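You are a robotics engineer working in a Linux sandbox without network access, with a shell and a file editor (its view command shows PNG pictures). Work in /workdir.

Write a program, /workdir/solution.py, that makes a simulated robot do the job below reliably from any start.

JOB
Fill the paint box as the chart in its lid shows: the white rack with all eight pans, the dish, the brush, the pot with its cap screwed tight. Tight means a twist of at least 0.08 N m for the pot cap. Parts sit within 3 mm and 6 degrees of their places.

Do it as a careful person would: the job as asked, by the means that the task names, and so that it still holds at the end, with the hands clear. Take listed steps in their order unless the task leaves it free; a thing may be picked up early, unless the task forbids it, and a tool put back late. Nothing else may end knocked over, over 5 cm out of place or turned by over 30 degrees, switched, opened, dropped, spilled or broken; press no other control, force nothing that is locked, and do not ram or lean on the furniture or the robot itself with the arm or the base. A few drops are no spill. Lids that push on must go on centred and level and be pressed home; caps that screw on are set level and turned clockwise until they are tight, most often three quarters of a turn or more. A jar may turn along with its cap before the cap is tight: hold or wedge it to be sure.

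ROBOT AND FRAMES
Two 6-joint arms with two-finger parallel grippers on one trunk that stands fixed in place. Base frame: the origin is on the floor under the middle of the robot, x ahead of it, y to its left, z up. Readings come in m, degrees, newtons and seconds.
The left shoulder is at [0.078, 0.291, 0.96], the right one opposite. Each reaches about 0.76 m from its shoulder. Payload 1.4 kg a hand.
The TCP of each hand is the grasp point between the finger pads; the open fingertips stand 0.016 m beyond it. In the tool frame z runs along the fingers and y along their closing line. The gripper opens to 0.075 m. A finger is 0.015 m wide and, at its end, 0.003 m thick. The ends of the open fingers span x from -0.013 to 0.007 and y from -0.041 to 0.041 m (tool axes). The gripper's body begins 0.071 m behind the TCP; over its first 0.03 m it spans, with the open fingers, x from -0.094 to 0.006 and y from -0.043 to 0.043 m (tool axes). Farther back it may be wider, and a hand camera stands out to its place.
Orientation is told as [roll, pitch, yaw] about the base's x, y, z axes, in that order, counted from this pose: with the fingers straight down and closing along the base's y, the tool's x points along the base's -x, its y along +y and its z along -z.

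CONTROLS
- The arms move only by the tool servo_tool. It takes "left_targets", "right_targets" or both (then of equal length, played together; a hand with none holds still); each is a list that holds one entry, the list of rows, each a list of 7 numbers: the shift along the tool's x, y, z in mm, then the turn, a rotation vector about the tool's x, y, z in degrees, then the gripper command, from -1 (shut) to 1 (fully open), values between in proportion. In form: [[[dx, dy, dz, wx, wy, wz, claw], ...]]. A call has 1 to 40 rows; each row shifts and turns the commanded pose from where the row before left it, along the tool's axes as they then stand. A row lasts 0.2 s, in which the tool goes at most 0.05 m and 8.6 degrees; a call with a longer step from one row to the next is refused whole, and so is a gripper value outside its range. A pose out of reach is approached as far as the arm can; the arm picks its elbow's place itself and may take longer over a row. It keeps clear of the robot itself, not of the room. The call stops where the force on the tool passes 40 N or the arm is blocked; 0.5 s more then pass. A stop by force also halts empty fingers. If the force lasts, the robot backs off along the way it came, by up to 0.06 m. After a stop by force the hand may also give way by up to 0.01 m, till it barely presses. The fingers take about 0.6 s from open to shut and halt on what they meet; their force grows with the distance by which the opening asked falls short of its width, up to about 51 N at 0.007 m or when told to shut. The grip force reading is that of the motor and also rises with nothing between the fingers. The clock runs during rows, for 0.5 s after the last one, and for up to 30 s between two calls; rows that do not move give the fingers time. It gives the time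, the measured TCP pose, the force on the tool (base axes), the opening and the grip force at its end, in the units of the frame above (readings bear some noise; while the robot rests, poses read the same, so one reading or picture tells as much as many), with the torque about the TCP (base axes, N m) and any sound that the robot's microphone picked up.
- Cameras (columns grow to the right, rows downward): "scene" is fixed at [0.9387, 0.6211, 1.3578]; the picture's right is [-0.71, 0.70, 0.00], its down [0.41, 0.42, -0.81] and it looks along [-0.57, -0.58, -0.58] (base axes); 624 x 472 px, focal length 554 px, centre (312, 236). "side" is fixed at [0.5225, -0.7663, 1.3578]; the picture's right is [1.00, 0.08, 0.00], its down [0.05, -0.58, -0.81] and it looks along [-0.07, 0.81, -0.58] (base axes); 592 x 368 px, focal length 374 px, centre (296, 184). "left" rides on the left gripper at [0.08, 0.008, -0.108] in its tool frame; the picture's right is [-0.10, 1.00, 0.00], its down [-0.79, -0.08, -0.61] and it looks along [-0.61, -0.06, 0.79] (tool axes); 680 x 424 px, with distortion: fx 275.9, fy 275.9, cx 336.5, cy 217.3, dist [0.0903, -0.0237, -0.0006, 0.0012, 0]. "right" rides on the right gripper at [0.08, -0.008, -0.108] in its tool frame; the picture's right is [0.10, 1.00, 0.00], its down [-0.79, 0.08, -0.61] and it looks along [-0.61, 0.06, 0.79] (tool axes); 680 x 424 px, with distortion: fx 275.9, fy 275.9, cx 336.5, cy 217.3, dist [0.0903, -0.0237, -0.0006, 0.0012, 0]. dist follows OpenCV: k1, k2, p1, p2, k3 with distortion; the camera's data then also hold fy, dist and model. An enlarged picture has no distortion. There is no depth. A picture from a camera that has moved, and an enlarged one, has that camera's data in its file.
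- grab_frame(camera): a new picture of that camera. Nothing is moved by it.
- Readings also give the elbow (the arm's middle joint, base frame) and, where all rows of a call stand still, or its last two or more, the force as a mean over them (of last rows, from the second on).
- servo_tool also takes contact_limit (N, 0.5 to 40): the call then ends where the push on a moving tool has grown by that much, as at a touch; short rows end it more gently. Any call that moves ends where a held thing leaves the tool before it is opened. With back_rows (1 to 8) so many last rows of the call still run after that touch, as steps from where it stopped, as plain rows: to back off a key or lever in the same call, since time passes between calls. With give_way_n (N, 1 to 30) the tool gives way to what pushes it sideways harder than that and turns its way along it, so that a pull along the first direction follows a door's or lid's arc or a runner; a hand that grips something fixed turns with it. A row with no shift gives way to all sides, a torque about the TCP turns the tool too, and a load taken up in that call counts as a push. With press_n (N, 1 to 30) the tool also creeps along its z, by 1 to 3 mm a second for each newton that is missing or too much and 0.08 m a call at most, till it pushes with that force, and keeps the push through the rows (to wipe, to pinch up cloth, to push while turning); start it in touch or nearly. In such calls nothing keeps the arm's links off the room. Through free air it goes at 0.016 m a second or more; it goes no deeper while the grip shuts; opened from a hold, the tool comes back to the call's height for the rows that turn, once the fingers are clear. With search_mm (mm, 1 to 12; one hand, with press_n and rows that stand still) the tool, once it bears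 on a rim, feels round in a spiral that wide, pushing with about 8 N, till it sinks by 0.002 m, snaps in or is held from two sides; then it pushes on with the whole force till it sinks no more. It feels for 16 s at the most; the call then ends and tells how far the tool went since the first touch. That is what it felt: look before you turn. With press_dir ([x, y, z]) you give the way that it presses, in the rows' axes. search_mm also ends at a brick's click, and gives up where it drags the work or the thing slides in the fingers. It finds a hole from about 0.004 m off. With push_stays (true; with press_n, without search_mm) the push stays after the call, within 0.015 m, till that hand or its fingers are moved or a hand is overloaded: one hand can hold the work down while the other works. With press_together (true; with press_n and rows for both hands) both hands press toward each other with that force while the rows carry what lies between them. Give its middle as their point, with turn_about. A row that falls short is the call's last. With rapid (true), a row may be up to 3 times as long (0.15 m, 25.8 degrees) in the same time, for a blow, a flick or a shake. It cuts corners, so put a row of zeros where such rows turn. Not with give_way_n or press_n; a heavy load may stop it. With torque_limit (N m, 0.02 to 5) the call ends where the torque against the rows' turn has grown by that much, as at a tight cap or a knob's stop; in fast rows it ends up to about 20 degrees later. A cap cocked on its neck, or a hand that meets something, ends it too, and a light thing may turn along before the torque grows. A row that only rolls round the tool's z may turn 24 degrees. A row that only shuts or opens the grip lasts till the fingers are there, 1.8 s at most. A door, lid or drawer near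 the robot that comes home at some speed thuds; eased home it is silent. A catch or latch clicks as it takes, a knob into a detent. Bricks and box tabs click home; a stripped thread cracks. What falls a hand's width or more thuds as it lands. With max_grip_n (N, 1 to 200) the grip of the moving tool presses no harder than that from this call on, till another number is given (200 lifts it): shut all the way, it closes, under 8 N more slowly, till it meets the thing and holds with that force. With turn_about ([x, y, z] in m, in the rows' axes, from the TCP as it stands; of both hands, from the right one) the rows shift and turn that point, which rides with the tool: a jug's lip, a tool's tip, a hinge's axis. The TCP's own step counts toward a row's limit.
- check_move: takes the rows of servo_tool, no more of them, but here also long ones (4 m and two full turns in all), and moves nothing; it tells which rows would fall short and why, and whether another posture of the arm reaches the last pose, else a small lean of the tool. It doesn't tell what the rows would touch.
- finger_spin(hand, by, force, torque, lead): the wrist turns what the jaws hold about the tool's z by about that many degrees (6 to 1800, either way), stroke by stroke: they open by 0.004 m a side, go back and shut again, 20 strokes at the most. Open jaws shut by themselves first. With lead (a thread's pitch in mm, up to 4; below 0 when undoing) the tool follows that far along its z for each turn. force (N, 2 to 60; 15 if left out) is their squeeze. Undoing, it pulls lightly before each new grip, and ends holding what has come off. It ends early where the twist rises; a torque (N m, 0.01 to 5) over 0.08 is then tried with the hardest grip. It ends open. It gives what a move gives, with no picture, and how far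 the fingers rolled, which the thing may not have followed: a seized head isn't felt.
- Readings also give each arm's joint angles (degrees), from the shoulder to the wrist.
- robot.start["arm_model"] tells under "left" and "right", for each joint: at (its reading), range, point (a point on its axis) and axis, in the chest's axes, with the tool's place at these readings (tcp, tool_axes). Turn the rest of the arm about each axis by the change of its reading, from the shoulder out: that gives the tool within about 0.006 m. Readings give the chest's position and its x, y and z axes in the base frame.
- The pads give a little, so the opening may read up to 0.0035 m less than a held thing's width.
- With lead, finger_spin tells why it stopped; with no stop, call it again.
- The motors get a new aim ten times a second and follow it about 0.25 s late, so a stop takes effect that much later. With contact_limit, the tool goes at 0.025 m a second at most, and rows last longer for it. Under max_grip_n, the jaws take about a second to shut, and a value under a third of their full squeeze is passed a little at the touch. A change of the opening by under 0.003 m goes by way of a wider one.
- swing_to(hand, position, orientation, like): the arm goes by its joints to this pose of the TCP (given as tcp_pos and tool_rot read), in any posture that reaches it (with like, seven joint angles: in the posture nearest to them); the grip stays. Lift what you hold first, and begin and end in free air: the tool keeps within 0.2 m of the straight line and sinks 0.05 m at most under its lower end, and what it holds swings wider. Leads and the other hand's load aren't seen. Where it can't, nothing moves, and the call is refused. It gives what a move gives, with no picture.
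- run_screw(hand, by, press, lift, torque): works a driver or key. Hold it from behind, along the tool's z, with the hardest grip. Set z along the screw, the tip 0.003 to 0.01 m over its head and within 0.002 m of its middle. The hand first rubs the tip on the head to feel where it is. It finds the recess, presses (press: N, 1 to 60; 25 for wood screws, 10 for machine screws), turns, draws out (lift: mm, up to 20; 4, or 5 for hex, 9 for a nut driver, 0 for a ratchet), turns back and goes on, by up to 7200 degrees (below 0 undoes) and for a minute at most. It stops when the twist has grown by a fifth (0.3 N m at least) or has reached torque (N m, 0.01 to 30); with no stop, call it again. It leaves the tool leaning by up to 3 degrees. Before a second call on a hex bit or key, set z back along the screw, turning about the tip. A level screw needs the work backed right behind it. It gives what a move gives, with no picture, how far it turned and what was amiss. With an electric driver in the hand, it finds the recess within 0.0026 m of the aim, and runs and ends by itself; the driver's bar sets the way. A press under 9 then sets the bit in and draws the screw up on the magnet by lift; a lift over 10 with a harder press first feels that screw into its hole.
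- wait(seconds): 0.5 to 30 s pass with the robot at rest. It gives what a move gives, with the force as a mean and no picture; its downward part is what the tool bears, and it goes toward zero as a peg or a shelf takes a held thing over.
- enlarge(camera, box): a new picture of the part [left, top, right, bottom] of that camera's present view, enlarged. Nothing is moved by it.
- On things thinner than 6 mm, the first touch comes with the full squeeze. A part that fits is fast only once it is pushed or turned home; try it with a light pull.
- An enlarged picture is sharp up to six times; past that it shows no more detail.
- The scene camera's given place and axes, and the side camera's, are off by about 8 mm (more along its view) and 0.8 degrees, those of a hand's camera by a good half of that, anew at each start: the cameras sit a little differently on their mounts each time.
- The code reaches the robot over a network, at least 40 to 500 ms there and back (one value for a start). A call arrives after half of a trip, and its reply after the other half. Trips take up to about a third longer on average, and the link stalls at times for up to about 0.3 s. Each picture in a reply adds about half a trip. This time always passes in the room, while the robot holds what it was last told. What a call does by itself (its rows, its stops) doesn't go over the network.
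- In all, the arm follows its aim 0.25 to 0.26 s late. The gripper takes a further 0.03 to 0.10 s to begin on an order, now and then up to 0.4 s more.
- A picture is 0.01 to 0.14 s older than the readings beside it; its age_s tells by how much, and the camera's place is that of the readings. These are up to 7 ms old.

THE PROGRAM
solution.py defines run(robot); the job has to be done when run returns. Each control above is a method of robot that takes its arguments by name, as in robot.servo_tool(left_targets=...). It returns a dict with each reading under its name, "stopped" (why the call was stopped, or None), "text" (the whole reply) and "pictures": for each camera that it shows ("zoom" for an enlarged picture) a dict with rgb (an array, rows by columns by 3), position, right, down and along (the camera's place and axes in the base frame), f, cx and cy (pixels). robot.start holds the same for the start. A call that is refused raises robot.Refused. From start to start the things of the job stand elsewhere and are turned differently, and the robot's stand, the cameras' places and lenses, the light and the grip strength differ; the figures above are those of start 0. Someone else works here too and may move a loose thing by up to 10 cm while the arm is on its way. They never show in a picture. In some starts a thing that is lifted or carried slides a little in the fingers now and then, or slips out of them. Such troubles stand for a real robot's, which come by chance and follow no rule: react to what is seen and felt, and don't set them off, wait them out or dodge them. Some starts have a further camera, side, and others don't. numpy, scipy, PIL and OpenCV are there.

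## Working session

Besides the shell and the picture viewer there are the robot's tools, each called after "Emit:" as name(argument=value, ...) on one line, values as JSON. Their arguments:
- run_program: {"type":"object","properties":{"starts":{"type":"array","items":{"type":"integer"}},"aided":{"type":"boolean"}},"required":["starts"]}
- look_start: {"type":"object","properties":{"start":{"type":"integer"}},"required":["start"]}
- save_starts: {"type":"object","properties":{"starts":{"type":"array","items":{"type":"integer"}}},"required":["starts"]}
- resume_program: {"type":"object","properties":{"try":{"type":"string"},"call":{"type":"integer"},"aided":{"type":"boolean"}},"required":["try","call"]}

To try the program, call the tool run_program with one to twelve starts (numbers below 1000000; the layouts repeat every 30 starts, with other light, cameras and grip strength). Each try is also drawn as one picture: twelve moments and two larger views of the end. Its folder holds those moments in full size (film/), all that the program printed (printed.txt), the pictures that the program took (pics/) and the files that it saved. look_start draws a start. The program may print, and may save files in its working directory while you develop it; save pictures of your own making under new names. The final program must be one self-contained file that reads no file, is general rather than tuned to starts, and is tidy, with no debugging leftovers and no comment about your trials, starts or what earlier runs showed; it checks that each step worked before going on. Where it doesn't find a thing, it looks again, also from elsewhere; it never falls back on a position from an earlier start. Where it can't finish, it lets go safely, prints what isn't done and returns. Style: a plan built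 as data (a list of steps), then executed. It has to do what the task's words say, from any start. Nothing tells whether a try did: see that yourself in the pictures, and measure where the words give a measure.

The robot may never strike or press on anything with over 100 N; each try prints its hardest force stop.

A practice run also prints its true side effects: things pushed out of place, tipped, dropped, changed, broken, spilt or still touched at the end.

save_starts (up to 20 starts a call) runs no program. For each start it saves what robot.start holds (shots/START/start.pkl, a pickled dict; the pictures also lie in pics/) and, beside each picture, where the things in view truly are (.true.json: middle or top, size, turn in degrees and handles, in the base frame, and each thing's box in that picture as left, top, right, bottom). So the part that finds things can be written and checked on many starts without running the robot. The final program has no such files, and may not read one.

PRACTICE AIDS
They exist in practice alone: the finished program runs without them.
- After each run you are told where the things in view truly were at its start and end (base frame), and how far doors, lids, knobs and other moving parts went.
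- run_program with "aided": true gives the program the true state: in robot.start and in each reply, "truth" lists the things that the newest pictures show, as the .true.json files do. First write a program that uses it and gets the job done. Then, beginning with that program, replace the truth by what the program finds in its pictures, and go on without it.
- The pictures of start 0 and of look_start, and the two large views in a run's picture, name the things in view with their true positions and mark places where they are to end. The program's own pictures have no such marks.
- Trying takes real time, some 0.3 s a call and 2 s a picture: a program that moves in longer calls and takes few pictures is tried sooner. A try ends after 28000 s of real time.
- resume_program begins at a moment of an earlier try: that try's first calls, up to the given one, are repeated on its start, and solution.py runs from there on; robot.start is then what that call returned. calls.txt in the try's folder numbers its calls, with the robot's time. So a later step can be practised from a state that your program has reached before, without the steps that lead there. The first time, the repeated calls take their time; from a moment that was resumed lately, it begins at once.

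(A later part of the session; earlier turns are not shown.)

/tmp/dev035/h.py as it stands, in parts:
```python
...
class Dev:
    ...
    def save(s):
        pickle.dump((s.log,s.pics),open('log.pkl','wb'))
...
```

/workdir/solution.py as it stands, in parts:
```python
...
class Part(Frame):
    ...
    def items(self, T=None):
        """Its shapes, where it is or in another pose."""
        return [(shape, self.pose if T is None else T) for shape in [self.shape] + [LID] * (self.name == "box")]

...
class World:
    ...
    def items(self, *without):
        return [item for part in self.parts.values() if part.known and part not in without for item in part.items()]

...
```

Emit:
run_program(starts=[360,361,362,363,364,365,366,367,368,369], aided=false)

```text
start 360: the program ran to its end; ended at 1149 s after 558 calls; force stops 0; side effects: none; picture: runs/047_start360/film.png
truly, at the start (base frame, m): paint box middle [0.552, -0.029, 0.773], turned -86.0 degrees; pan rack middle [0.58, 0.307, 0.774], turned 87.0 degrees; yellow paint pan middle [0.497, 0.373, 0.768], turned 154.0 degrees; orange paint pan middle [0.437, -0.002, 0.768], turned -87.0 degrees; red paint pan middle [0.471, 0.133, 0.768], turned 168.0 degrees; pink paint pan middle [0.432, -0.1, 0.768], turned -112.0 degrees; purple paint pan middle [0.418, 0.371, 0.768], turned -148.0 degrees; blue paint pan middle [0.497, 0.262, 0.768], turned 74.0 degrees; green paint pan middle [0.415, 0.077, 0.768], turned -135.0 degrees; black paint pan middle [0.403, 0.201, 0.768], turned -32.0 degrees; mixing dish middle [0.562, -0.261, 0.768], turned -154.0 degrees; water pot middle [0.709, -0.157, 0.774], turned 75.0 degrees; paint brush middle [0.418, -0.283, 0.766], turned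 -97.0 degrees; pot cap middle [0.494, -0.368, 0.766], turned -114.0 degrees; paint box lid middle [0.664, -0.02, 0.836], turned to 110.0 degrees (shut 0.0, open 110.0); gold star middle [0.49, -0.44, 0.782], turned -91.0 degrees
truly, at the end (base frame, m): paint box middle [0.552, -0.029, 0.773], turned -86.0 degrees; pan rack middle [0.591, -0.026, 0.782], turned 94.0 degrees; yellow paint pan middle [0.583, 0.071, 0.78], turned 94.0 degrees; orange paint pan middle [0.586, 0.045, 0.78], turned -86.0 degrees; red paint pan middle [0.588, 0.02, 0.78], turned 94.0 degrees; pink paint pan middle [0.59, -0.006, 0.78], turned -86.0 degrees; purple paint pan middle [0.593, -0.046, 0.78], turned -86.0 degrees; blue paint pan middle [0.594, -0.072, 0.78], turned 94.0 degrees; green paint pan middle [0.596, -0.097, 0.78], turned -86.0 degrees; black paint pan middle [0.598, -0.123, 0.78], turned -86.0 degrees; mixing dish middle [0.546, -0.059, 0.776], turned -86.0 degrees; water pot middle [0.524, 0.054, 0.782], turned 94.0 degrees; paint brush middle [0.507, -0.062, 0.782], turned -86.0 degrees; pot cap middle [0.524, 0.054, 0.794], turned -35.0 degrees; gold star middle [0.49, -0.44, 0.782], turned -91.0 degrees; cross beam middle [0.46, -0.585, 0.765], turned -86.0 degrees
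truly, parts that move: paint box lid turns from 0 (shut) to 110 (open) degrees: 110 at the start, 110 to 110 on the way, 110 at the end
The box is filled and the cap is tight.

start 361: the program ran to its end; ended at 1236 s after 610 calls; force stops 0; side effects: none; picture: runs/047_start361/film.png
truly, at the start (base frame, m): paint box middle [0.595, -0.08, 0.773], turned -90.0 degrees; pan rack middle [0.636, 0.203, 0.774], turned -90.0 degrees; yellow paint pan middle [0.567, 0.309, 0.768], turned -144.0 degrees; orange paint pan middle [0.516, 0.126, 0.768], turned -23.0 degrees; red paint pan middle [0.554, 0.26, 0.768], turned -115.0 degrees; pink paint pan middle [0.475, 0.04, 0.768], turned -119.0 degrees; purple paint pan middle [0.468, 0.092, 0.768], turned 75.0 degrees; blue paint pan middle [0.487, 0.257, 0.768], turned 6.0 degrees; green paint pan middle [0.574, 0.192, 0.768], turned -50.0 degrees; black paint pan middle [0.464, -0.025, 0.768], turned -85.0 degrees; mixing dish middle [0.645, -0.356, 0.768], turned -102.0 degrees; water pot middle [0.783, -0.251, 0.774], turned -87.0 degrees; paint brush middle [0.51, -0.32, 0.766], turned -93.0 degrees; pot cap middle [0.585, -0.25, 0.766], turned 76.0 degrees; gold star middle [0.54, -0.49, 0.782], turned -91.0 degrees; cross beam middle [0.51, -0.635, 0.765], turned -86.0 degrees
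truly, at the end (base frame, m): paint box middle [0.589, -0.074, 0.773], turned -88.0 degrees; pan rack middle [0.628, -0.072, 0.782], turned -88.0 degrees; yellow paint pan middle [0.625, 0.025, 0.78], turned -88.0 degrees; orange paint pan middle [0.626, -0.001, 0.78], turned -88.0 degrees; red paint pan middle [0.626, -0.026, 0.78], turned -88.0 degrees; pink paint pan middle [0.627, -0.052, 0.78], turned -88.0 degrees; purple paint pan middle [0.629, -0.093, 0.78], turned 92.0 degrees; blue paint pan middle [0.629, -0.118, 0.78], turned 92.0 degrees; green paint pan middle [0.63, -0.144, 0.78], turned -88.0 degrees; black paint pan middle [0.631, -0.169, 0.78], turned -88.0 degrees; mixing dish middle [0.581, -0.103, 0.776], turned -88.0 degrees; water pot middle [0.565, 0.011, 0.782], turned -88.0 degrees; paint brush middle [0.541, -0.104, 0.782], turned -88.0 degrees; pot cap middle [0.565, 0.011, 0.794], turned 136.0 degrees; gold star middle [0.54, -0.49, 0.782], turned -91.0 degrees; cross beam middle [0.51, -0.635, 0.765], turned -86.0 degrees
truly, parts that move: paint box lid turns from 0 (shut) to 110 (open) degrees: 110 at the start, 110 to 110 on the way, 110 at the end
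The box is filled and the cap is tight.

start 362: the program ran to its end; ended at 960 s after 539 calls; force stops 0; side effects: none; picture: runs/047_start362/film.png
truly, at the start (base frame, m): paint box middle [0.441, -0.133, 0.773], turned -87.0 degrees; pan rack middle [0.506, 0.195, 0.774], turned -93.0 degrees; yellow paint pan middle [0.305, 0.052, 0.768], turned 84.0 degrees; orange paint pan middle [0.468, 0.048, 0.768], turned 37.0 degrees; red paint pan middle [0.403, 0.181, 0.768], turned 14.0 degrees; pink paint pan middle [0.311, -0.082, 0.768], turned -121.0 degrees; purple paint pan middle [0.397, 0.041, 0.768], turned -71.0 degrees; blue paint pan middle [0.348, 0.236, 0.768], turned -56.0 degrees; green paint pan middle [0.363, 0.109, 0.768], turned 168.0 degrees; black paint pan middle [0.419, 0.088, 0.768], turned 127.0 degrees; mixing dish middle [0.62, -0.341, 0.768], turned -60.0 degrees; water pot middle [0.473, -0.363, 0.774], turned 79.0 degrees; paint brush middle [0.382, -0.4, 0.766], turned -94.0 degrees; pot cap middle [0.471, -0.44, 0.766], turned -14.0 degrees; paint box lid middle [0.553, -0.128, 0.836], turned to 110.0 degrees (shut 0.0, open 110.0); folded glasses middle [0.578, 0.07, 0.781], turned -86.0 degrees
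truly, at the end (base frame, m): paint box middle [0.441, -0.133, 0.773], turned -87.0 degrees; pan rack middle [0.48, -0.132, 0.782], turned -87.0 degrees; yellow paint pan middle [0.476, -0.035, 0.78], turned 93.0 degrees; orange paint pan middle [0.477, -0.06, 0.78], turned -87.0 degrees; red paint pan middle [0.478, -0.086, 0.78], turned -87.0 degrees; pink paint pan middle [0.479, -0.111, 0.78], turned -87.0 degrees; purple paint pan middle [0.481, -0.152, 0.78], turned -87.0 degrees; blue paint pan middle [0.483, -0.178, 0.78], turned -87.0 degrees; green paint pan middle [0.484, -0.203, 0.78], turned -87.0 degrees; black paint pan middle [0.485, -0.228, 0.78], turned 93.0 degrees; mixing dish middle [0.435, -0.164, 0.776], turned -88.0 degrees; water pot middle [0.416, -0.049, 0.782], turned 92.0 degrees; paint brush middle [0.394, -0.165, 0.782], turned -87.0 degrees; pot cap middle [0.416, -0.049, 0.794], turned 63.0 degrees; gold star middle [0.39, -0.54, 0.782], turned -91.0 degrees; cross beam middle [0.36, -0.685, 0.765], turned -86.0 degrees
truly, parts that move: paint box lid turns from 0 (shut) to 110 (open) degrees: 110 at the start, 110 to 110 on the way, 110 at the end
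The box is filled and the cap is tight.

start 363: the program ran to its end; ended at 1113 s after 531 calls; force stops 0; side effects: none; picture: runs/047_start363/film.png
truly, at the start (base frame, m): paint box middle [0.551, -0.056, 0.773], turned -89.0 degrees; pan rack middle [0.59, 0.209, 0.774], turned -93.0 degrees; yellow paint pan middle [0.472, 0.221, 0.768], turned -59.0 degrees; orange paint pan middle [0.432, 0.108, 0.768], turned -85.0 degrees; red paint pan middle [0.432, 0.308, 0.768], turned 147.0 degrees; pink paint pan middle [0.415, 0.04, 0.768], turned 156.0 degrees; purple paint pan middle [0.497, 0.178, 0.768], turned -80.0 degrees; blue paint pan middle [0.497, 0.268, 0.768], turned 62.0 degrees; green paint pan middle [0.516, 0.127, 0.768], turned -26.0 degrees; black paint pan middle [0.453, 0.168, 0.768], turned 14.0 degrees; mixing dish middle [0.425, -0.117, 0.768], turned -80.0 degrees; water pot middle [0.627, -0.318, 0.774], turned -4.0 degrees; paint brush middle [0.454, -0.313, 0.766], turned -118.0 degrees; pot cap middle [0.691, -0.325, 0.766], turned -81.0 degrees; paint box lid middle [0.664, -0.054, 0.836], turned to 110.0 degrees (shut 0.0, open 110.0); gold star middle [0.49, -0.49, 0.782], turned -91.0 degrees
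truly, at the end (base frame, m): paint box middle [0.552, -0.056, 0.773], turned -89.0 degrees; pan rack middle [0.591, -0.055, 0.782], turned -89.0 degrees; yellow paint pan middle [0.59, 0.041, 0.78], turned -89.0 degrees; orange paint pan middle [0.59, 0.016, 0.78], turned -89.0 degrees; red paint pan middle [0.59, -0.01, 0.78], turned 91.0 degrees; pink paint pan middle [0.591, -0.035, 0.78], turned -89.0 degrees; purple paint pan middle [0.591, -0.076, 0.78], turned -89.0 degrees; blue paint pan middle [0.592, -0.102, 0.78], turned 91.0 degrees; green paint pan middle [0.592, -0.127, 0.78], turned -89.0 degrees; black paint pan middle [0.592, -0.152, 0.78], turned 91.0 degrees; mixing dish middle [0.544, -0.087, 0.776], turned -89.0 degrees; water pot middle [0.529, 0.029, 0.782], turned 0.0 degrees; paint brush middle [0.504, -0.087, 0.782], turned -89.0 degrees; pot cap middle [0.529, 0.029, 0.794], turned -5.0 degrees; gold star middle [0.49, -0.49, 0.782], turned -91.0 degrees; cross beam middle [0.46, -0.635, 0.765], turned -86.0 degrees
truly, parts that move: paint box lid turns from 0 (shut) to 110 (open) degrees: 110 at the start, 110 to 110 on the way, 110 at the end
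The box is filled and the cap is tight.

start 364: the program ran to its end; ended at 1037 s after 480 calls; force stops 0; side effects: none; picture: runs/047_start364/film.png
truly, at the start (base frame, m): paint box middle [0.459, 0.016, 0.773], turned -90.0 degrees; pan rack middle [0.49, 0.301, 0.774], turned -89.0 degrees; yellow paint pan middle [0.371, 0.387, 0.768], turned 148.0 degrees; orange paint pan middle [0.324, 0.26, 0.768], turned 34.0 degrees; red paint pan middle [0.548, 0.419, 0.768], turned 0.0 degrees; pink paint pan middle [0.392, 0.19, 0.768], turned -62.0 degrees; purple paint pan middle [0.318, 0.369, 0.768], turned 27.0 degrees; blue paint pan middle [0.379, 0.323, 0.768], turned 21.0 degrees; green paint pan middle [0.385, 0.255, 0.768], turned -31.0 degrees; black paint pan middle [0.337, 0.087, 0.768], turned 15.0 degrees; mixing dish middle [0.463, -0.225, 0.768], turned 74.0 degrees; water pot middle [0.341, -0.003, 0.774], turned 76.0 degrees; paint brush middle [0.339, -0.191, 0.766], turned -96.0 degrees; pot cap middle [0.573, -0.218, 0.766], turned -65.0 degrees; folded glasses middle [0.578, 0.22, 0.781], turned -86.0 degrees; paint box lid middle [0.572, 0.017, 0.836], turned to 110.0 degrees (shut 0.0, open 110.0)
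truly, at the end (base frame, m): paint box middle [0.459, 0.016, 0.773], turned -90.0 degrees; pan rack middle [0.499, 0.016, 0.782], turned -90.0 degrees; yellow paint pan middle [0.499, 0.113, 0.78], turned 90.0 degrees; orange paint pan middle [0.499, 0.087, 0.78], turned 90.0 degrees; red paint pan middle [0.499, 0.062, 0.78], turned 90.0 degrees; pink paint pan middle [0.499, 0.036, 0.78], turned -90.0 degrees; purple paint pan middle [0.499, -0.005, 0.78], turned -90.0 degrees; blue paint pan middle [0.5, -0.03, 0.78], turned 90.0 degrees; green paint pan middle [0.5, -0.056, 0.78], turned -90.0 degrees; black paint pan middle [0.5, -0.081, 0.78], turned 90.0 degrees; mixing dish middle [0.452, -0.014, 0.776], turned 90.0 degrees; water pot middle [0.438, 0.101, 0.782], turned 90.0 degrees; paint brush middle [0.412, -0.015, 0.782], turned -90.0 degrees; pot cap middle [0.438, 0.101, 0.794], turned 10.0 degrees; gold star middle [0.39, -0.39, 0.782], turned -91.0 degrees; cross beam middle [0.36, -0.535, 0.765], turned -86.0 degrees
truly, parts that move: paint box lid turns from 0 (shut) to 110 (open) degrees: 110 at the start, 110 to 110 on the way, 110 at the end
The box is filled and the cap is tight.

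start 365: the program ran to its end; ended at 1054 s after 570 calls; force stops 0; side effects: none; picture: runs/047_start365/film.png
truly, at the start (base frame, m): paint box middle [0.606, -0.106, 0.773], turned -90.0 degrees; pan rack middle [0.636, 0.227, 0.774], turned -83.0 degrees; yellow paint pan middle [0.481, 0.233, 0.768], turned -65.0 degrees; orange paint pan middle [0.493, 0.095, 0.768], turned -159.0 degrees; red paint pan middle [0.553, 0.264, 0.768], turned 176.0 degrees; pink paint pan middle [0.48, -0.088, 0.768], turned 97.0 degrees; purple paint pan middle [0.503, -0.035, 0.768], turned 108.0 degrees; blue paint pan middle [0.505, 0.314, 0.768], turned 175.0 degrees; green paint pan middle [0.448, 0.135, 0.768], turned -29.0 degrees; black paint pan middle [0.547, 0.183, 0.768], turned 150.0 degrees; mixing dish middle [0.606, -0.343, 0.768], turned -7.0 degrees; water pot middle [0.729, -0.351, 0.774], turned 73.0 degrees; paint brush middle [0.515, -0.304, 0.766], turned -89.0 degrees; pot cap middle [0.467, -0.298, 0.766], turned -79.0 degrees; gold star middle [0.54, -0.49, 0.782], turned -91.0 degrees; cross beam middle [0.51, -0.635, 0.765], turned -86.0 degrees
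truly, at the end (base frame, m): paint box middle [0.605, -0.107, 0.773], turned -90.0 degrees; pan rack middle [0.644, -0.106, 0.782], turned -90.0 degrees; yellow paint pan middle [0.644, -0.009, 0.78], turned -90.0 degrees; orange paint pan middle [0.644, -0.035, 0.78], turned -90.0 degrees; red paint pan middle [0.644, -0.06, 0.78], turned -90.0 degrees; pink paint pan middle [0.645, -0.086, 0.78], turned 91.0 degrees; purple paint pan middle [0.645, -0.127, 0.78], turned 90.0 degrees; blue paint pan middle [0.645, -0.152, 0.78], turned 90.0 degrees; green paint pan middle [0.645, -0.178, 0.78], turned -90.0 degrees; black paint pan middle [0.645, -0.203, 0.78], turned 90.0 degrees; mixing dish middle [0.597, -0.136, 0.776], turned 90.0 degrees; water pot middle [0.584, -0.022, 0.782], turned 90.0 degrees; paint brush middle [0.557, -0.137, 0.782], turned -90.0 degrees; pot cap middle [0.584, -0.022, 0.794], turned -19.0 degrees; gold star middle [0.54, -0.49, 0.782], turned -91.0 degrees; cross beam middle [0.51, -0.635, 0.765], turned -86.0 degrees
truly, parts that move: paint box lid turns from 0 (shut) to 110 (open) degrees: 110 at the start, 110 to 110 on the way, 110 at the end
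The box is filled and the cap is tight.

start 366: the program ran to its end; ended at 959 s after 496 calls; force stops 0; side effects: none; picture: runs/047_start366/film.png
truly, at the start (base frame, m): paint box middle [0.433, -0.184, 0.773], turned -91.0 degrees; pan rack middle [0.508, 0.083, 0.774], turned -90.0 degrees; yellow paint pan middle [0.435, 0.058, 0.768], turned 40.0 degrees; orange paint pan middle [0.371, 0.003, 0.768], turned -74.0 degrees; red paint pan middle [0.439, 0.169, 0.768], turned 99.0 degrees; pink paint pan middle [0.338, 0.084, 0.768], turned -70.0 degrees; purple paint pan middle [0.307, 0.183, 0.768], turned 39.0 degrees; blue paint pan middle [0.346, 0.134, 0.768], turned 101.0 degrees; green paint pan middle [0.32, -0.16, 0.768], turned -36.0 degrees; black paint pan middle [0.389, 0.202, 0.768], turned -110.0 degrees; mixing dish middle [0.506, -0.428, 0.768], turned 59.0 degrees; water pot middle [0.634, -0.374, 0.774], turned -163.0 degrees; paint brush middle [0.317, -0.35, 0.766], turned -99.0 degrees; pot cap middle [0.397, -0.401, 0.766], turned -14.0 degrees; paint box lid middle [0.546, -0.187, 0.836], turned to 110.0 degrees (shut 0.0, open 110.0); folded glasses middle [0.578, 0.02, 0.781], turned -86.0 degrees
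truly, at the end (base frame, m): paint box middle [0.434, -0.184, 0.773], turned -91.0 degrees; pan rack middle [0.473, -0.185, 0.782], turned -91.0 degrees; yellow paint pan middle [0.475, -0.088, 0.78], turned -91.0 degrees; orange paint pan middle [0.475, -0.113, 0.78], turned -91.0 degrees; red paint pan middle [0.474, -0.139, 0.78], turned 89.0 degrees; pink paint pan middle [0.474, -0.165, 0.78], turned -91.0 degrees; purple paint pan middle [0.473, -0.206, 0.78], turned -91.0 degrees; blue paint pan middle [0.472, -0.231, 0.78], turned 89.0 degrees; green paint pan middle [0.472, -0.257, 0.78], turned 89.0 degrees; black paint pan middle [0.471, -0.282, 0.78], turned -91.0 degrees; mixing dish middle [0.425, -0.214, 0.776], turned 89.0 degrees; water pot middle [0.414, -0.099, 0.782], turned 178.0 degrees; paint brush middle [0.385, -0.214, 0.782], turned -91.0 degrees; pot cap middle [0.414, -0.099, 0.794], turned 57.0 degrees; gold star middle [0.39, -0.59, 0.782], turned -91.0 degrees; turntable middle [0.51, -0.595, 0.858], turned -87.0 degrees
truly, parts that move: paint box lid turns from 0 (shut) to 110 (open) degrees: 110 at the start, 110 to 110 on the way, 110 at the end
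The box is filled and the cap is tight.

start 367: the program ran to its end; ended at 1004 s after 551 calls; force stops 0; side effects: none; picture: runs/047_start367/film.png
truly, at the start (base frame, m): paint box middle [0.624, -0.055, 0.773], turned -95.0 degrees; pan rack middle [0.64, 0.25, 0.774], turned -86.0 degrees; yellow paint pan middle [0.57, 0.216, 0.768], turned 28.0 degrees; orange paint pan middle [0.499, 0.096, 0.768], turned 63.0 degrees; red paint pan middle [0.552, 0.348, 0.768], turned -2.0 degrees; pink paint pan middle [0.485, 0.033, 0.768], turned 166.0 degrees; purple paint pan middle [0.524, 0.265, 0.768], turned -26.0 degrees; blue paint pan middle [0.475, 0.207, 0.768], turned -122.0 degrees; green paint pan middle [0.699, 0.292, 0.768], turned 123.0 degrees; black paint pan middle [0.572, 0.154, 0.768], turned 164.0 degrees; mixing dish middle [0.6, -0.27, 0.768], turned 74.0 degrees; water pot middle [0.487, -0.048, 0.774], turned -161.0 degrees; paint brush middle [0.513, -0.218, 0.766], turned -89.0 degrees; pot cap middle [0.463, -0.139, 0.766], turned -11.0 degrees; gold star middle [0.54, -0.44, 0.782], turned -91.0 degrees
truly, at the end (base frame, m): paint box middle [0.624, -0.055, 0.773], turned -95.0 degrees; pan rack middle [0.663, -0.059, 0.782], turned -95.0 degrees; yellow paint pan middle [0.672, 0.038, 0.78], turned 85.0 degrees; orange paint pan middle [0.669, 0.012, 0.78], turned 84.0 degrees; red paint pan middle [0.667, -0.013, 0.78], turned -95.0 degrees; pink paint pan middle [0.665, -0.039, 0.78], turned -95.0 degrees; purple paint pan middle [0.661, -0.079, 0.78], turned -95.0 degrees; blue paint pan middle [0.659, -0.105, 0.78], turned -95.0 degrees; green paint pan middle [0.656, -0.13, 0.78],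 turned 85.0 degrees; black paint pan middle [0.654, -0.156, 0.78], turned -95.0 degrees; mixing dish middle [0.613, -0.084, 0.776], turned 85.0 degrees; water pot middle [0.611, 0.031, 0.782], turned -96.0 degrees; paint brush middle [0.572, -0.079, 0.782], turned -95.0 degrees; pot cap middle [0.611, 0.031, 0.794], turned 88.0 degrees; gold star middle [0.54, -0.44, 0.782], turned -91.0 degrees; cross beam middle [0.51, -0.585, 0.765], turned -86.0 degrees
truly, parts that move: paint box lid turns from 0 (shut) to 110 (open) degrees: 110 at the start, 110 to 110 on the way, 110 at the end
The box is filled and the cap is tight.

start 368: the program ran to its end; ended at 1064 s after 540 calls; force stops 0; side effects: none; picture: runs/047_start368/film.png
truly, at the start (base frame, m): paint box middle [0.535, -0.05, 0.773], turned -82.0 degrees; pan rack middle [0.511, 0.367, 0.774], turned 90.0 degrees; yellow paint pan middle [0.392, 0.147, 0.768], turned -3.0 degrees; orange paint pan middle [0.35, 0.335, 0.768], turned 162.0 degrees; red paint pan middle [0.429, 0.267, 0.768], turned -117.0 degrees; pink paint pan middle [0.505, 0.196, 0.768], turned 105.0 degrees; purple paint pan middle [0.437, 0.186, 0.768], turned 42.0 degrees; blue paint pan middle [0.428, 0.377, 0.768], turned 79.0 degrees; green paint pan middle [0.445, 0.122, 0.768], turned 76.0 degrees; black paint pan middle [0.396, 0.018, 0.768], turned 101.0 degrees; mixing dish middle [0.668, -0.284, 0.768], turned 94.0 degrees; water pot middle [0.391, -0.058, 0.774], turned -95.0 degrees; paint brush middle [0.465, -0.292, 0.766], turned -57.0 degrees; pot cap middle [0.36, -0.334, 0.766], turned -159.0 degrees; folded glasses middle [0.628, 0.17, 0.781], turned -86.0 degrees;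 paint box lid middle [0.647, -0.035, 0.836], turned to 110.0 degrees (shut 0.0, open 110.0)
truly, at the end (base frame, m): paint box middle [0.535, -0.05, 0.773], turned -82.0 degrees; pan rack middle [0.574, -0.045, 0.782], turned 98.0 degrees; yellow paint pan middle [0.561, 0.052, 0.78], turned 98.0 degrees; orange paint pan middle [0.564, 0.026, 0.78], turned -82.0 degrees; red paint pan middle [0.568, 0.001, 0.78], turned -82.0 degrees; pink paint pan middle [0.571, -0.024, 0.78], turned -82.0 degrees; purple paint pan middle [0.577, -0.065, 0.78], turned 98.0 degrees; blue paint pan middle [0.58, -0.09, 0.78], turned 98.0 degrees; green paint pan middle [0.584, -0.115, 0.78], turned 98.0 degrees; black paint pan middle [0.587, -0.14, 0.78], turned 98.0 degrees; mixing dish middle [0.531, -0.081, 0.776], turned 98.0 degrees; water pot middle [0.503, 0.031, 0.782], turned -83.0 degrees; paint brush middle [0.492, -0.088, 0.782], turned -82.0 degrees; pot cap middle [0.503, 0.031, 0.794], turned -93.0 degrees; gold star middle [0.44, -0.44, 0.782], turned -91.0 degrees; cross beam middle [0.41, -0.585, 0.765], turned -86.0 degrees
truly, parts that move: paint box lid turns from 0 (shut) to 110 (open) degrees: 110 at the start, 110 to 110 on the way, 110 at the end
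The box is filled and the cap is tight.

start 369: the program ran to its end; ended at 1157 s after 565 calls; force stops 0; side effects: none; picture: runs/047_start369/film.png
truly, at the start (base frame, m): paint box middle [0.505, -0.133, 0.773], turned -93.0 degrees; pan rack middle [0.561, 0.149, 0.774], turned -92.0 degrees; yellow paint pan middle [0.426, 0.117, 0.768], turned -86.0 degrees; orange paint pan middle [0.382, 0.004, 0.768], turned -14.0 degrees; red paint pan middle [0.423, 0.174, 0.768], turned 48.0 degrees; pink paint pan middle [0.374, -0.05, 0.768], turned 77.0 degrees; purple paint pan middle [0.371, 0.209, 0.768], turned 45.0 degrees; blue paint pan middle [0.404, 0.069, 0.768], turned 42.0 degrees; green paint pan middle [0.455, 0.043, 0.768], turned -15.0 degrees; black paint pan middle [0.483, 0.186, 0.768], turned -63.0 degrees; mixing dish middle [0.505, -0.319, 0.768], turned 0.0 degrees; water pot middle [0.39, -0.165, 0.774], turned -79.0 degrees; paint brush middle [0.381, -0.316, 0.766], turned -97.0 degrees; pot cap middle [0.643, -0.223, 0.766], turned 100.0 degrees; paint box lid middle [0.618, -0.14, 0.836], turned to 110.0 degrees (shut 0.0, open 110.0); gold star middle [0.44, -0.54, 0.782], turned -91.0 degrees
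truly, at the end (base frame, m): paint box middle [0.495, -0.121, 0.773], turned -90.0 degrees; pan rack middle [0.535, -0.12, 0.782], turned -90.0 degrees; yellow paint pan middle [0.534, -0.023, 0.78], turned -90.0 degrees; orange paint pan middle [0.534, -0.049, 0.78], turned 90.0 degrees; red paint pan middle [0.534, -0.074, 0.78], turned 90.0 degrees; pink paint pan middle [0.534, -0.1, 0.78], turned -90.0 degrees; purple paint pan middle [0.535, -0.141, 0.78], turned 90.0 degrees; blue paint pan middle [0.535, -0.166, 0.78], turned 90.0 degrees; green paint pan middle [0.535, -0.192, 0.78], turned -90.0 degrees; black paint pan middle [0.535, -0.217, 0.78], turned -90.0 degrees; mixing dish middle [0.488, -0.15, 0.776], turned 90.0 degrees; water pot middle [0.474, -0.035, 0.782], turned 0.0 degrees; paint brush middle [0.447, -0.151, 0.782], turned -91.0 degrees; pot cap middle [0.474, -0.035, 0.794], turned 145.0 degrees; gold star middle [0.44, -0.54, 0.782], turned -91.0 degrees; cross beam middle [0.41, -0.685, 0.765], turned -86.0 degrees
truly, parts that move: paint box lid turns from 0 (shut) to 110 (open) degrees: 110 at the start, 110 to 110 on the way, 110 at the end
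The box is filled and the cap is tight.
```

```bash
cd /workdir; ls tools; for s in 360 361 362 363 364 365 366 367 368 369; do echo "== $s"; cat runs/047_start$s/printed.txt | head -20; done; ls runs/047_start360 runs/047_start360/film
```

```text
__pycache__
ba.py
build.py
c0.py
c1.py
c2.py
c3.py
c4.py
c5.py
ch.py
col.py
cp1.py
cp2.py
d1.py
d2.py
d3.py
d4.py
d5.py
e1.py
ed.py
f1.py
fb.py
g1.py
g2.py
g3.py
gl.py
im.py
j1.py
j2.py
k1.py
k2.py
k3.py
m1.py
mm.py
mont.py
p1.py
p2.py
p3.py
p4.py
p5.py
p6.py
p7.py
p8.py
pm.py
q1.py
q10.py
q11.py
q2.py
q3.py
q4.py
q5.py
q6.py
q7.py
q8.py
q9.py
r1.py
r2.py
r3.py
r4.py
r5.py
r6.py
reach.py
reach2.py
reach3.py
rect.py
s1.py
s2.py
s3.py
s4.py
s5.py
s6.py
s7.py
sl.py
summ.py
summ2.py
t1.py
t2.py
t3.py
t4.py
t5.py
t6.py
tags.py
tv.sh
tw.sh
u1.py
v1.py
v2.py
v3.py
v4.py
w1.py
w2.py
wrap_capped.py
wrap_flip.py
wrap_survey.py
wrap_topple.py
wrapper.py
x1.py
x2.py
x3.py
x4.py
x5.py
y1.py
z1.py
z2.py
z3.py
== 360
The box is filled and the cap is tight.
== 361
The box is filled and the cap is tight.
== 362
The box is filled and the cap is tight.
== 363
The box is filled and the cap is tight.
== 364
The box is filled and the cap is tight.
== 365
The box is filled and the cap is tight.
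== 366
The box is filled and the cap is tight.
== 367
The box is filled and the cap is tight.
== 368
The box is filled and the cap is tight.
== 369
The box is filled and the cap is tight.
runs/047_start360:
calls.txt
film
film.png
pics
printed.txt
solution.py

runs/047_start360/film:
00_0s.png
01_44s.png
02_82s.png
03_125s.png
04_180s.png
05_265s.png
06_372s.png
07_523s.png
08_720s.png
09_844s.png
10_989s.png
11_1149s.png
```

```bash
cd /workdir; cat > /tmp/chk47.py <<'E'
import numpy as np
# true end poses from the run report: box, rack, 8 pans, dish, pot, brush, cap ; start box
D={
360:((.552,-.029),[(.552,-.029,.773,-86),(.591,-.026,.782,94),(.583,.071,.78,94),(.586,.045,.78,-86),(.588,.02,.78,94),(.59,-.006,.78,-86),(.593,-.046,.78,-86),(.594,-.072,.78,94),(.596,-.097,.78,-86),(.598,-.123,.78,-86),(.546,-.059,.776,-86),(.524,.054,.782,94),(.507,-.062,.782,-86),(.524,.054,.794,-35)]),
361:((.595,-.08),[(.589,-.074,.773,-88),(.628,-.072,.782,-88),(.625,.025,.78,-88),(.626,-.001,.78,-88),(.626,-.026,.78,-88),(.627,-.052,.78,-88),(.629,-.093,.78,92),(.629,-.118,.78,92),(.63,-.144,.78,-88),(.631,-.169,.78,-88),(.581,-.103,.776,-88),(.565,.011,.782,-88),(.541,-.104,.782,-88),(.565,.011,.794,136)]),
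362:((.441,-.133),[(.441,-.133,.773,-87),(.48,-.132,.782,-87),(.476,-.035,.78,93),(.477,-.06,.78,-87),(.478,-.086,.78,-87),(.479,-.111,.78,-87),(.481,-.152,.78,-87),(.483,-.178,.78,-87),(.484,-.203,.78,-87),(.485,-.228,.78,93),(.435,-.164,.776,-88),(.416,-.049,.782,92),(.394,-.165,.782,-87),(.416,-.049,.794,63)]),
363:((.551,-.056),[(.552,-.056,.773,-89),(.591,-.055,.782,-89),(.59,.041,.78,-89),(.59,.016,.78,-89),(.59,-.01,.78,91),(.591,-.035,.78,-89),(.591,-.076,.78,-89),(.592,-.102,.78,91),(.592,-.127,.78,-89),(.592,-.152,.78,91),(.544,-.087,.776,-89),(.529,.029,.782,0),(.504,-.087,.782,-89),(.529,.029,.794,-5)]),
364:((.459,.016),[(.459,.016,.773,-90),(.499,.016,.782,-90),(.499,.113,.78,90),(.499,.087,.78,90),(.499,.062,.78,90),(.499,.036,.78,-90),(.499,-.005,.78,-90),(.5,-.03,.78,90),(.5,-.056,.78,-90),(.5,-.081,.78,90),(.452,-.014,.776,90),(.438,.101,.782,90),(.412,-.015,.782,-90),(.438,.101,.794,10)]),
365:((.606,-.106),[(.605,-.107,.773,-90),(.644,-.106,.782,-90),(.644,-.009,.78,-90),(.644,-.035,.78,-90),(.644,-.06,.78,-90),(.645,-.086,.78,91),(.645,-.127,.78,90),(.645,-.152,.78,90),(.645,-.178,.78,-90),(.645,-.203,.78,90),(.597,-.136,.776,90),(.584,-.022,.782,90),(.557,-.137,.782,-90),(.584,-.022,.794,-19)]),
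366:((.433,-.184),[(.434,-.184,.773,-91),(.473,-.185,.782,-91),(.475,-.088,.78,-91),(.475,-.113,.78,-91),(.474,-.139,.78,89),(.474,-.165,.78,-91),(.473,-.206,.78,-91),(.472,-.231,.78,89),(.472,-.257,.78,89),(.471,-.282,.78,-91),(.425,-.214,.776,89),(.414,-.099,.782,178),(.385,-.214,.782,-91),(.414,-.099,.794,57)]),
367:((.624,-.055),[(.624,-.055,.773,-95),(.663,-.059,.782,-95),(.672,.038,.78,85),(.669,.012,.78,84),(.667,-.013,.78,-95),(.665,-.039,.78,-95),(.661,-.079,.78,-95),(.659,-.105,.78,-95),(.656,-.13,.78,85),(.654,-.156,.78,-95),(.613,-.084,.776,85),(.611,.031,.782,-96),(.572,-.079,.782,-95),(.611,.031,.794,88)]),
368:((.535,-.05),[(.535,-.05,.773,-82),(.574,-.045,.782,98),(.561,.052,.78,98),(.564,.026,.78,-82),(.568,.001,.78,-82),(.571,-.024,.78,-82),(.577,-.065,.78,98),(.58,-.09,.78,98),(.584,-.115,.78,98),(.587,-.14,.78,98),(.531,-.081,.776,98),(.503,.031,.782,-83),(.492,-.088,.782,-82),(.503,.031,.794,-93)]),
369:((.505,-.133),[(.495,-.121,.773,-90),(.535,-.12,.782,-90),(.534,-.023,.78,-90),(.534,-.049,.78,90),(.534,-.074,.78,90),(.534,-.1,.78,-90),(.535,-.141,.78,90),(.535,-.166,.78,90),(.535,-.192,.78,-90),(.535,-.217,.78,-90),(.488,-.15,.776,90),(.474,-.035,.782,0),(.447,-.151,.782,-91),(.474,-.035,.794,145)]),
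}
names='rack y o r pi pu b g k dish pot brush cap'.split()
L=[]
for s,(b0,P) in D.items():
    P=np.array(P);b=P[0];a=np.radians(b[3]);R=np.array([[np.cos(a),np.sin(a)],[-np.sin(a),np.cos(a)]])
    loc=np.c_[(P[1:,:2]-b[:2])@R.T,P[1:,2]]*1000
    ang=(P[1:,3]-b[3]+45)%90-45
    L.append(loc); print(s,'box moved mm',round(1000*np.hypot(*(b[:2]-b0)),1),'max turn',np.abs(ang[:-1]).max(),'brush turn',P[12,3]-b[3])
L=np.array(L);m=np.median(L,0)
for i,n in enumerate(names):print(n,m[i].round(1),'max dev',np.linalg.norm(L[:,i]-m[i],axis=1).max().round(1))
E
python3 /tmp/chk47.py; grep -nE "^(RACK|DISH|POT|BRUSH|SLOT|PLACE|BOX)[A-Z_]* *=" solution.py | head -40
```

```text
360 box moved mm 0.0 max turn 0.0 brush turn 0.0
361 box moved mm 8.5 max turn 0.0 brush turn 0.0
362 box moved mm 0.0 max turn 1.0 brush turn 0.0
363 box moved mm 1.0 max turn 1.0 brush turn 0.0
364 box moved mm 0.0 max turn 0.0 brush turn 0.0
365 box moved mm 1.4 max turn 1.0 brush turn 0.0
366 box moved mm 1.0 max turn 1.0 brush turn 0.0
367 box moved mm 0.0 max turn 1.0 brush turn 0.0
368 box moved mm 0.0 max turn 1.0 brush turn 0.0
369 box moved mm 15.6 max turn 1.0 brush turn -1.0
rack [-1.00e-01  3.91e+01  7.82e+02] max dev 1.3
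y [-97.2  39.6 780. ] max dev 1.7
o [-71.4  39.3 780. ] max dev 0.8
r [-46.   39.2 780. ] max dev 1.1
pi [-20.3  39.4 780. ] max dev 0.9
pu [ 20.7  39.4 780. ] max dev 0.9
b [ 45.9  39.2 780. ] max dev 1.8
g [ 71.5  39.3 780. ] max dev 1.8
k [ 96.8  39.  780. ] max dev 2.0
dish [ 29.9  -8.2 776. ] max dev 1.5
pot [-85. -21. 782.] max dev 1.2
brush [ 30.  -48.2 782. ] max dev 2.1
cap [-85. -21. 794.] max dev 1.2
291:BRUSH_AXIS = pose(Rx(-np.pi / 2), (0, 0, 0.006))
```

```bash
cd /workdir; sed -n 268,345p solution.py; echo ----; cat tools/mont.py | head -40; echo ----; head -30 runs/047_start361/calls.txt | cut -c1-220; for s in 360 361 362 363 364 365 366 367 368 369; do echo "== $s"; grep -ciE "left the tool|leaves|slip|thud|crack" runs/047_start$s/calls.txt; grep -iE "left the tool|leaves|slip|thud|crack" runs/047_start$s/calls.txt | cut -c1-260 | head -6; done
```

```text
    angles = np.arange(sides) * 2 * np.pi / sides
    return [([(r * np.cos(a), r * np.sin(a), z) for r, z in profile for a in angles], material)]


def tube(inner, outer, z0, z1, material, sides=20):
    angles = np.arange(sides + 1) * 2 * np.pi / sides
    return [([(r * np.cos(a), r * np.sin(a), z) for a in angles[k:k + 2] for r in (inner, outer)
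              for z in (z0, z1)], material) for k in range(sides)]


def placed(T, solids):
    return [(apply(T, np.asarray(corners, float) * MM) / MM, material) for corners, material in solids]


# The box's x points from its front to its hinge; long things lie along their own y; z is 0 underneath.
LINING, WELL_FLOOR = 8.2, 3.8 * MM
NECK, PITCH, THREAD_DEPTH = 27 * MM, 3 * MM, 7.2 * MM
WELLS = [side * (20.5 + 25.5 * k) for side, k in [(1, 3), (1, 2), (1, 1), (1, 0), (-1, 0), (-1, 1), (-1, 2), (-1, 3)]]
POCKETS = {"rack": (39.5, 0, 18.3, 111.4, 13.2), "dish": (-8, -30, 18.3, 60.5, 12.2),
           "pot": (-21, 85, 20.3, 20.3, 16.2), "brush": (-48, -30, 9.6, 81.4, 10.8)}
HINGE = pose(Ry(110 * DEG), (0.0695, 0, 0.018))
SWATCHES = apply(HINGE, np.array([(-107, y, 25.5) for y in WELLS]) * MM)
CHART_PAPER = apply(HINGE, np.array([(-83, y, 25.5) for y in WELLS]) * MM)
BRUSH_AXIS = pose(Rx(-np.pi / 2), (0, 0, 0.006))


def box_shape():
    solids = walls(0, 0, 61, 118.3, 0.8, 17.7, 6.7, "wood") + slab(61, 118.3, 0.8, LINING, "lining")
    for x, y, hx, hy, rim in POCKETS.values():
        solids += walls(x, y, hx, hy, LINING, rim, 3.1, "wood", 0.3, 1)
    x = POCKETS["brush"][0]
    for y in (0, -60):
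        for xs, zs in (((x - 9.4, x + 9.4), (LINING, 15.7)), ((x - 9.4, x - 6.9), (15.7, 26)), ((x + 6.9, x + 9.4), (15.7, 26))):
            solids += block(xs, (y - 3.9, y + 3.9), zs, "brass")
    return Shape(solids, 4)


def lid_shape():
    return Shape(placed(HINGE, walls(-69.5, 0, 61, 118.3, 0, 30, 6.7, "wood")
                        + block((-137.5, -1.5), (-125, 125), (26, 30), "wood")), 6)


@functools.cache
def rack_shape(pans=()):
    """The rack, with the pans that are given by their paint and well."""
    solids = slab(18.1, 109.4, 0.8, 3.4, "hollow") + slab(11.6, 5.3, 3.4, 26.5, "white")
    for y in WELLS:
        solids += walls(0, y, 15.2, 9.5, 3.4, 9.4, 2.9, "white", 0.8, 3.7)
    for paint, y in pans:
        solids += placed(shift(0, y, WELL_FLOOR), pan_solids(paint))
    return Shape(solids, 2.5)


def dish_shape():
    solids = slab(16.3, 58.2, 0.8, 2.3, "hollow")
    for y in (-40.1, 0, 40.1):
        solids += walls(0, y, 16.3, 18.1, 0.8, 15.8, 1.8, "white")
    return Shape(solids, 2.5)


def brush_shape():
    return Shape(placed(BRUSH_AXIS, lathe([(4, 78), (5.6, 65), (5.6, -38)], "handle")
                        + lathe([(5.5, -38), (4, -58)], "steel")
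                        + lathe([(4, -58), (4.3, -65), (0.3, -79)], "hair")), 2.5)


def pan_solids(paint):
    cake = [(sx * (14.1 - inset), sy * (8.7 - inset), z) for sx in (-1, 1) for sy in (-1, 1)
            for inset, z in ((0, 13.2), (0, 14.9), (0.7, 15.6))]
    return slab(15, 9.5, 0.4, 13.2, "white") + [(cake, paint)]


def cap_solids():
    return lathe([(18.6, 0.8), (18.6, 10.7), (18.4, 11.5)], "white", 32)


@functools.cache
def pot_shape(cap_height=None):
----
import cv2,sys,numpy as np
def mont(files,out,cols=3,w=None):
    ims=[cv2.imread(f) if isinstance(f,str) else f for f in files]
    if w: ims=[cv2.resize(i,(w,int(i.shape[0]*w/i.shape[1])),interpolation=cv2.INTER_AREA if w<i.shape[1] else cv2.INTER_CUBIC) for i in ims]
    H=max(i.shape[0] for i in ims);W=max(i.shape[1] for i in ims)
    rows=(len(ims)+cols-1)//cols
    M=np.zeros((rows*H,cols*W,3),np.uint8)
    for k,i in enumerate(ims):
        M[k//cols*H:k//cols*H+i.shape[0],k%cols*W:k%cols*W+i.shape[1]]=i
    cv2.imwrite(out,M)
if __name__=='__main__':
    mont(sys.argv[4:],sys.argv[1],int(sys.argv[2]),int(sys.argv[3]) or None)
----
1 4.7 s servo_tool
2 5.0 s enlarge
3 10.3 s servo_tool
4 10.5 s enlarge
5 11.0 s grab_frame
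6 12.0 s grab_frame
7 16.0 s servo_tool
8 16.3 s grab_frame
9 20.3 s servo_tool
10 20.6 s grab_frame
11 22.8 s enlarge
12 29.3 s servo_tool
13 29.5 s grab_frame
14 35.5 s servo_tool
15 35.7 s grab_frame
16 39.8 s servo_tool
17 40.0 s grab_frame
18 43.6 s servo_tool
19 43.9 s grab_frame
20 50.3 s servo_tool
21 50.6 s grab_frame
22 57.2 s servo_tool
23 57.5 s grab_frame
24 63.2 s servo_tool
25 63.4 s grab_frame
26 68.7 s servo_tool
27 69.0 s grab_frame
28 75.0 s servo_tool
29 79.8 s servo_tool
30 80.1 s grab_frame
== 360
0
== 361
0
== 362
0
== 363
0
== 364
0
== 365
0
== 366
0
== 367
0
== 368
0
== 369
0
```

```bash
cd /workdir; python3 - <<'E'
from PIL import Image, ImageDraw
import glob
ims=[]
for s in range(360,370):
    im=Image.open(f'runs/047_start{s}/film.png').convert('RGB')
    ims.append((s,im))
print(ims[0][1].size)
W,H=ims[0][1].size
f=Image.open(sorted(glob.glob('runs/047_start360/film/*'))[-1]);print(f.size)
out=Image.new('RGB',(4*480,3*363))
for i,s in enumerate(range(360,370)):
    f=Image.open(sorted(glob.glob(f'runs/047_start{s}/film/*'))[-1]).convert('RGB').resize((480,363))
    ImageDraw.Draw(f).text((5,5),str(s),fill=(255,0,0))
    out.paste(f,((i%4)*480,(i//4)*363))
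out.save('view/end047.png')
E
```

```text
(1280, 1000)
(640, 400)
```

View /workdir/view/end047.png

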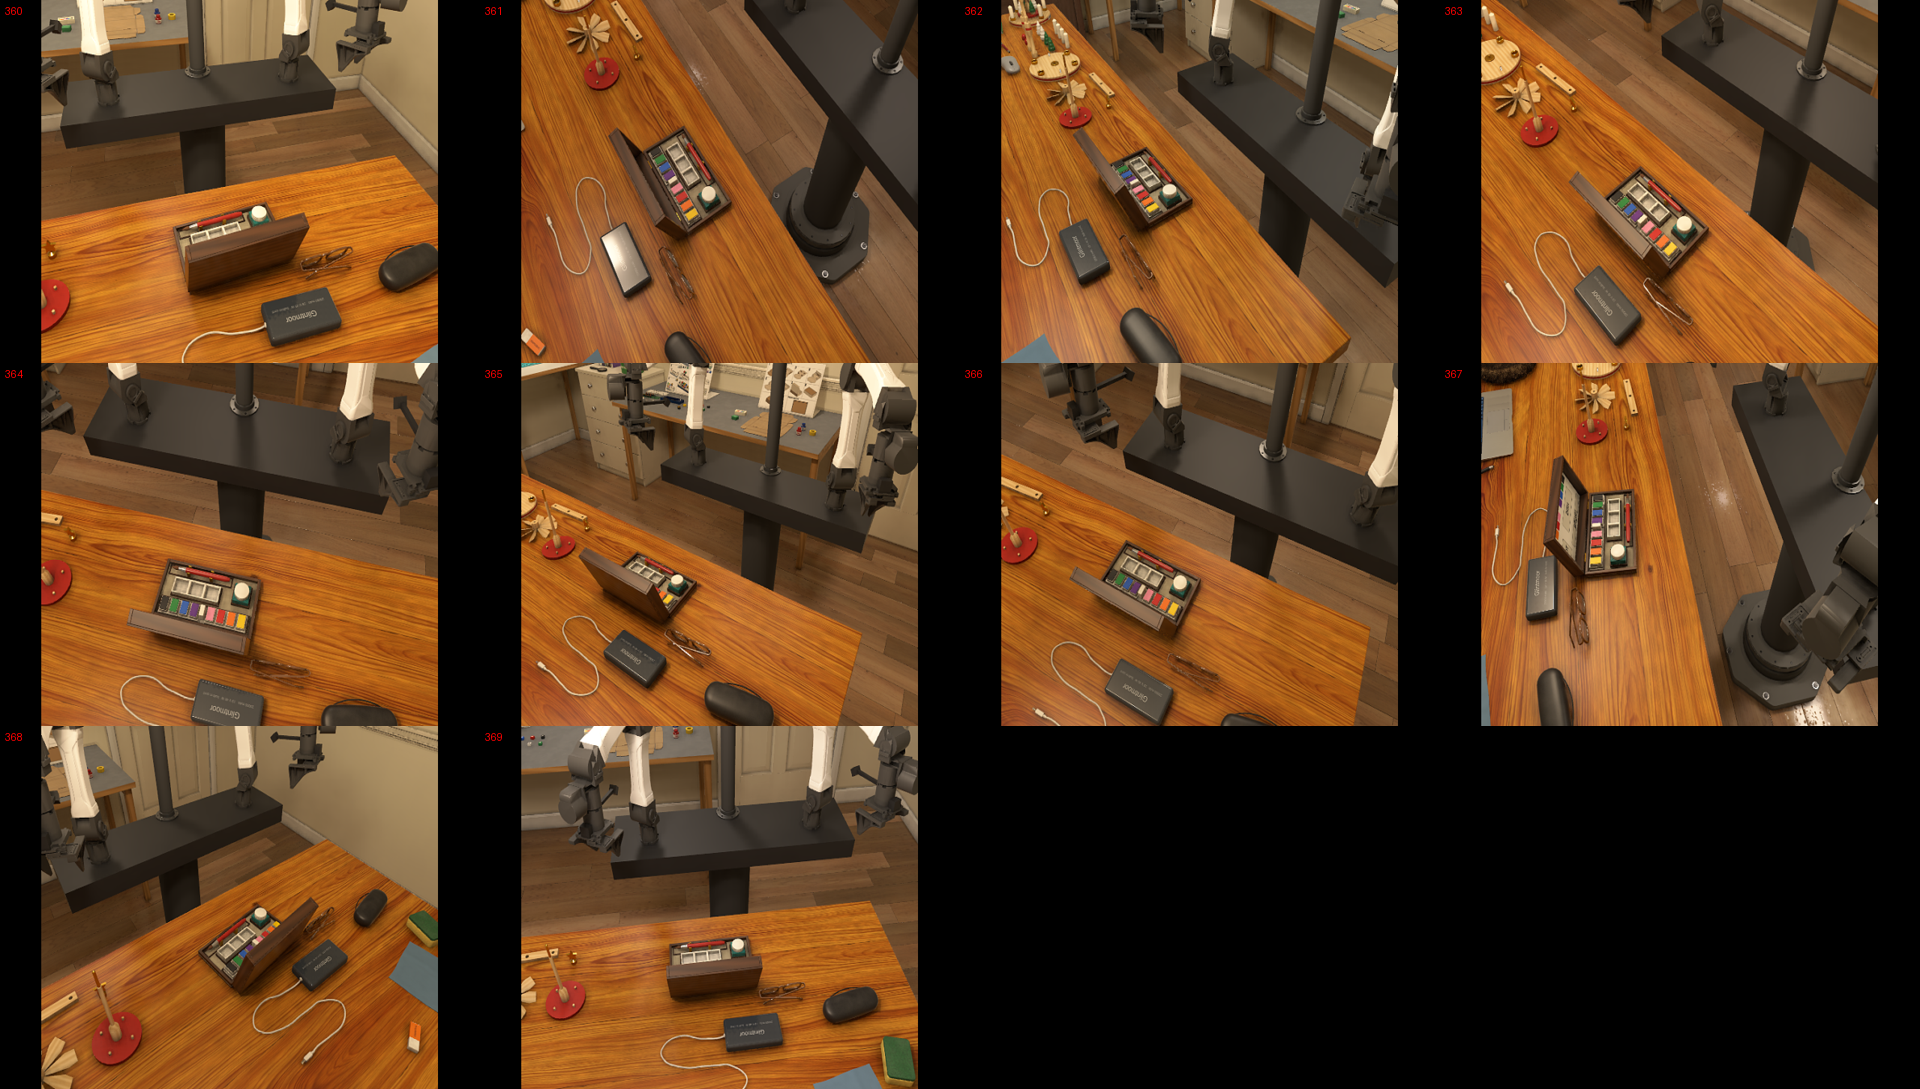

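```bash
cd /workdir; cat >> /tmp/chk47.py <<'E'
print('--- against the places')
W=[-97,-71.5,-46,-20.5,20.5,46,71.5,97]
nom=np.array([(0,39.5)]+[(w,39.5) for w in W]+[(30,-8),(-85,-21),(30,-48),(-85,-21)])
d=np.linalg.norm(L[:,:,:2]-nom,axis=2)
print(dict(zip(D,d.max(1).round(1)))); print('worst',d.max().round(2),'height spread',np.ptp(L[:,:,2],axis=0))
E
python3 /tmp/chk47.py | tail -3; cmp solution.py runs/047_start369/solution.py && echo same_as_run
```

```text
--- against the places
{360: np.float64(1.7), 361: np.float64(2.0), 362: np.float64(1.2), 363: np.float64(1.2), 364: np.float64(1.6), 365: np.float64(1.1), 366: np.float64(1.0), 367: np.float64(2.3), 368: np.float64(1.7), 369: np.float64(1.4)}
worst 2.31 height spread [0. 0. 0. 0. 0. 0. 0. 0. 0. 0. 0. 0. 0.]
same_as_run
```

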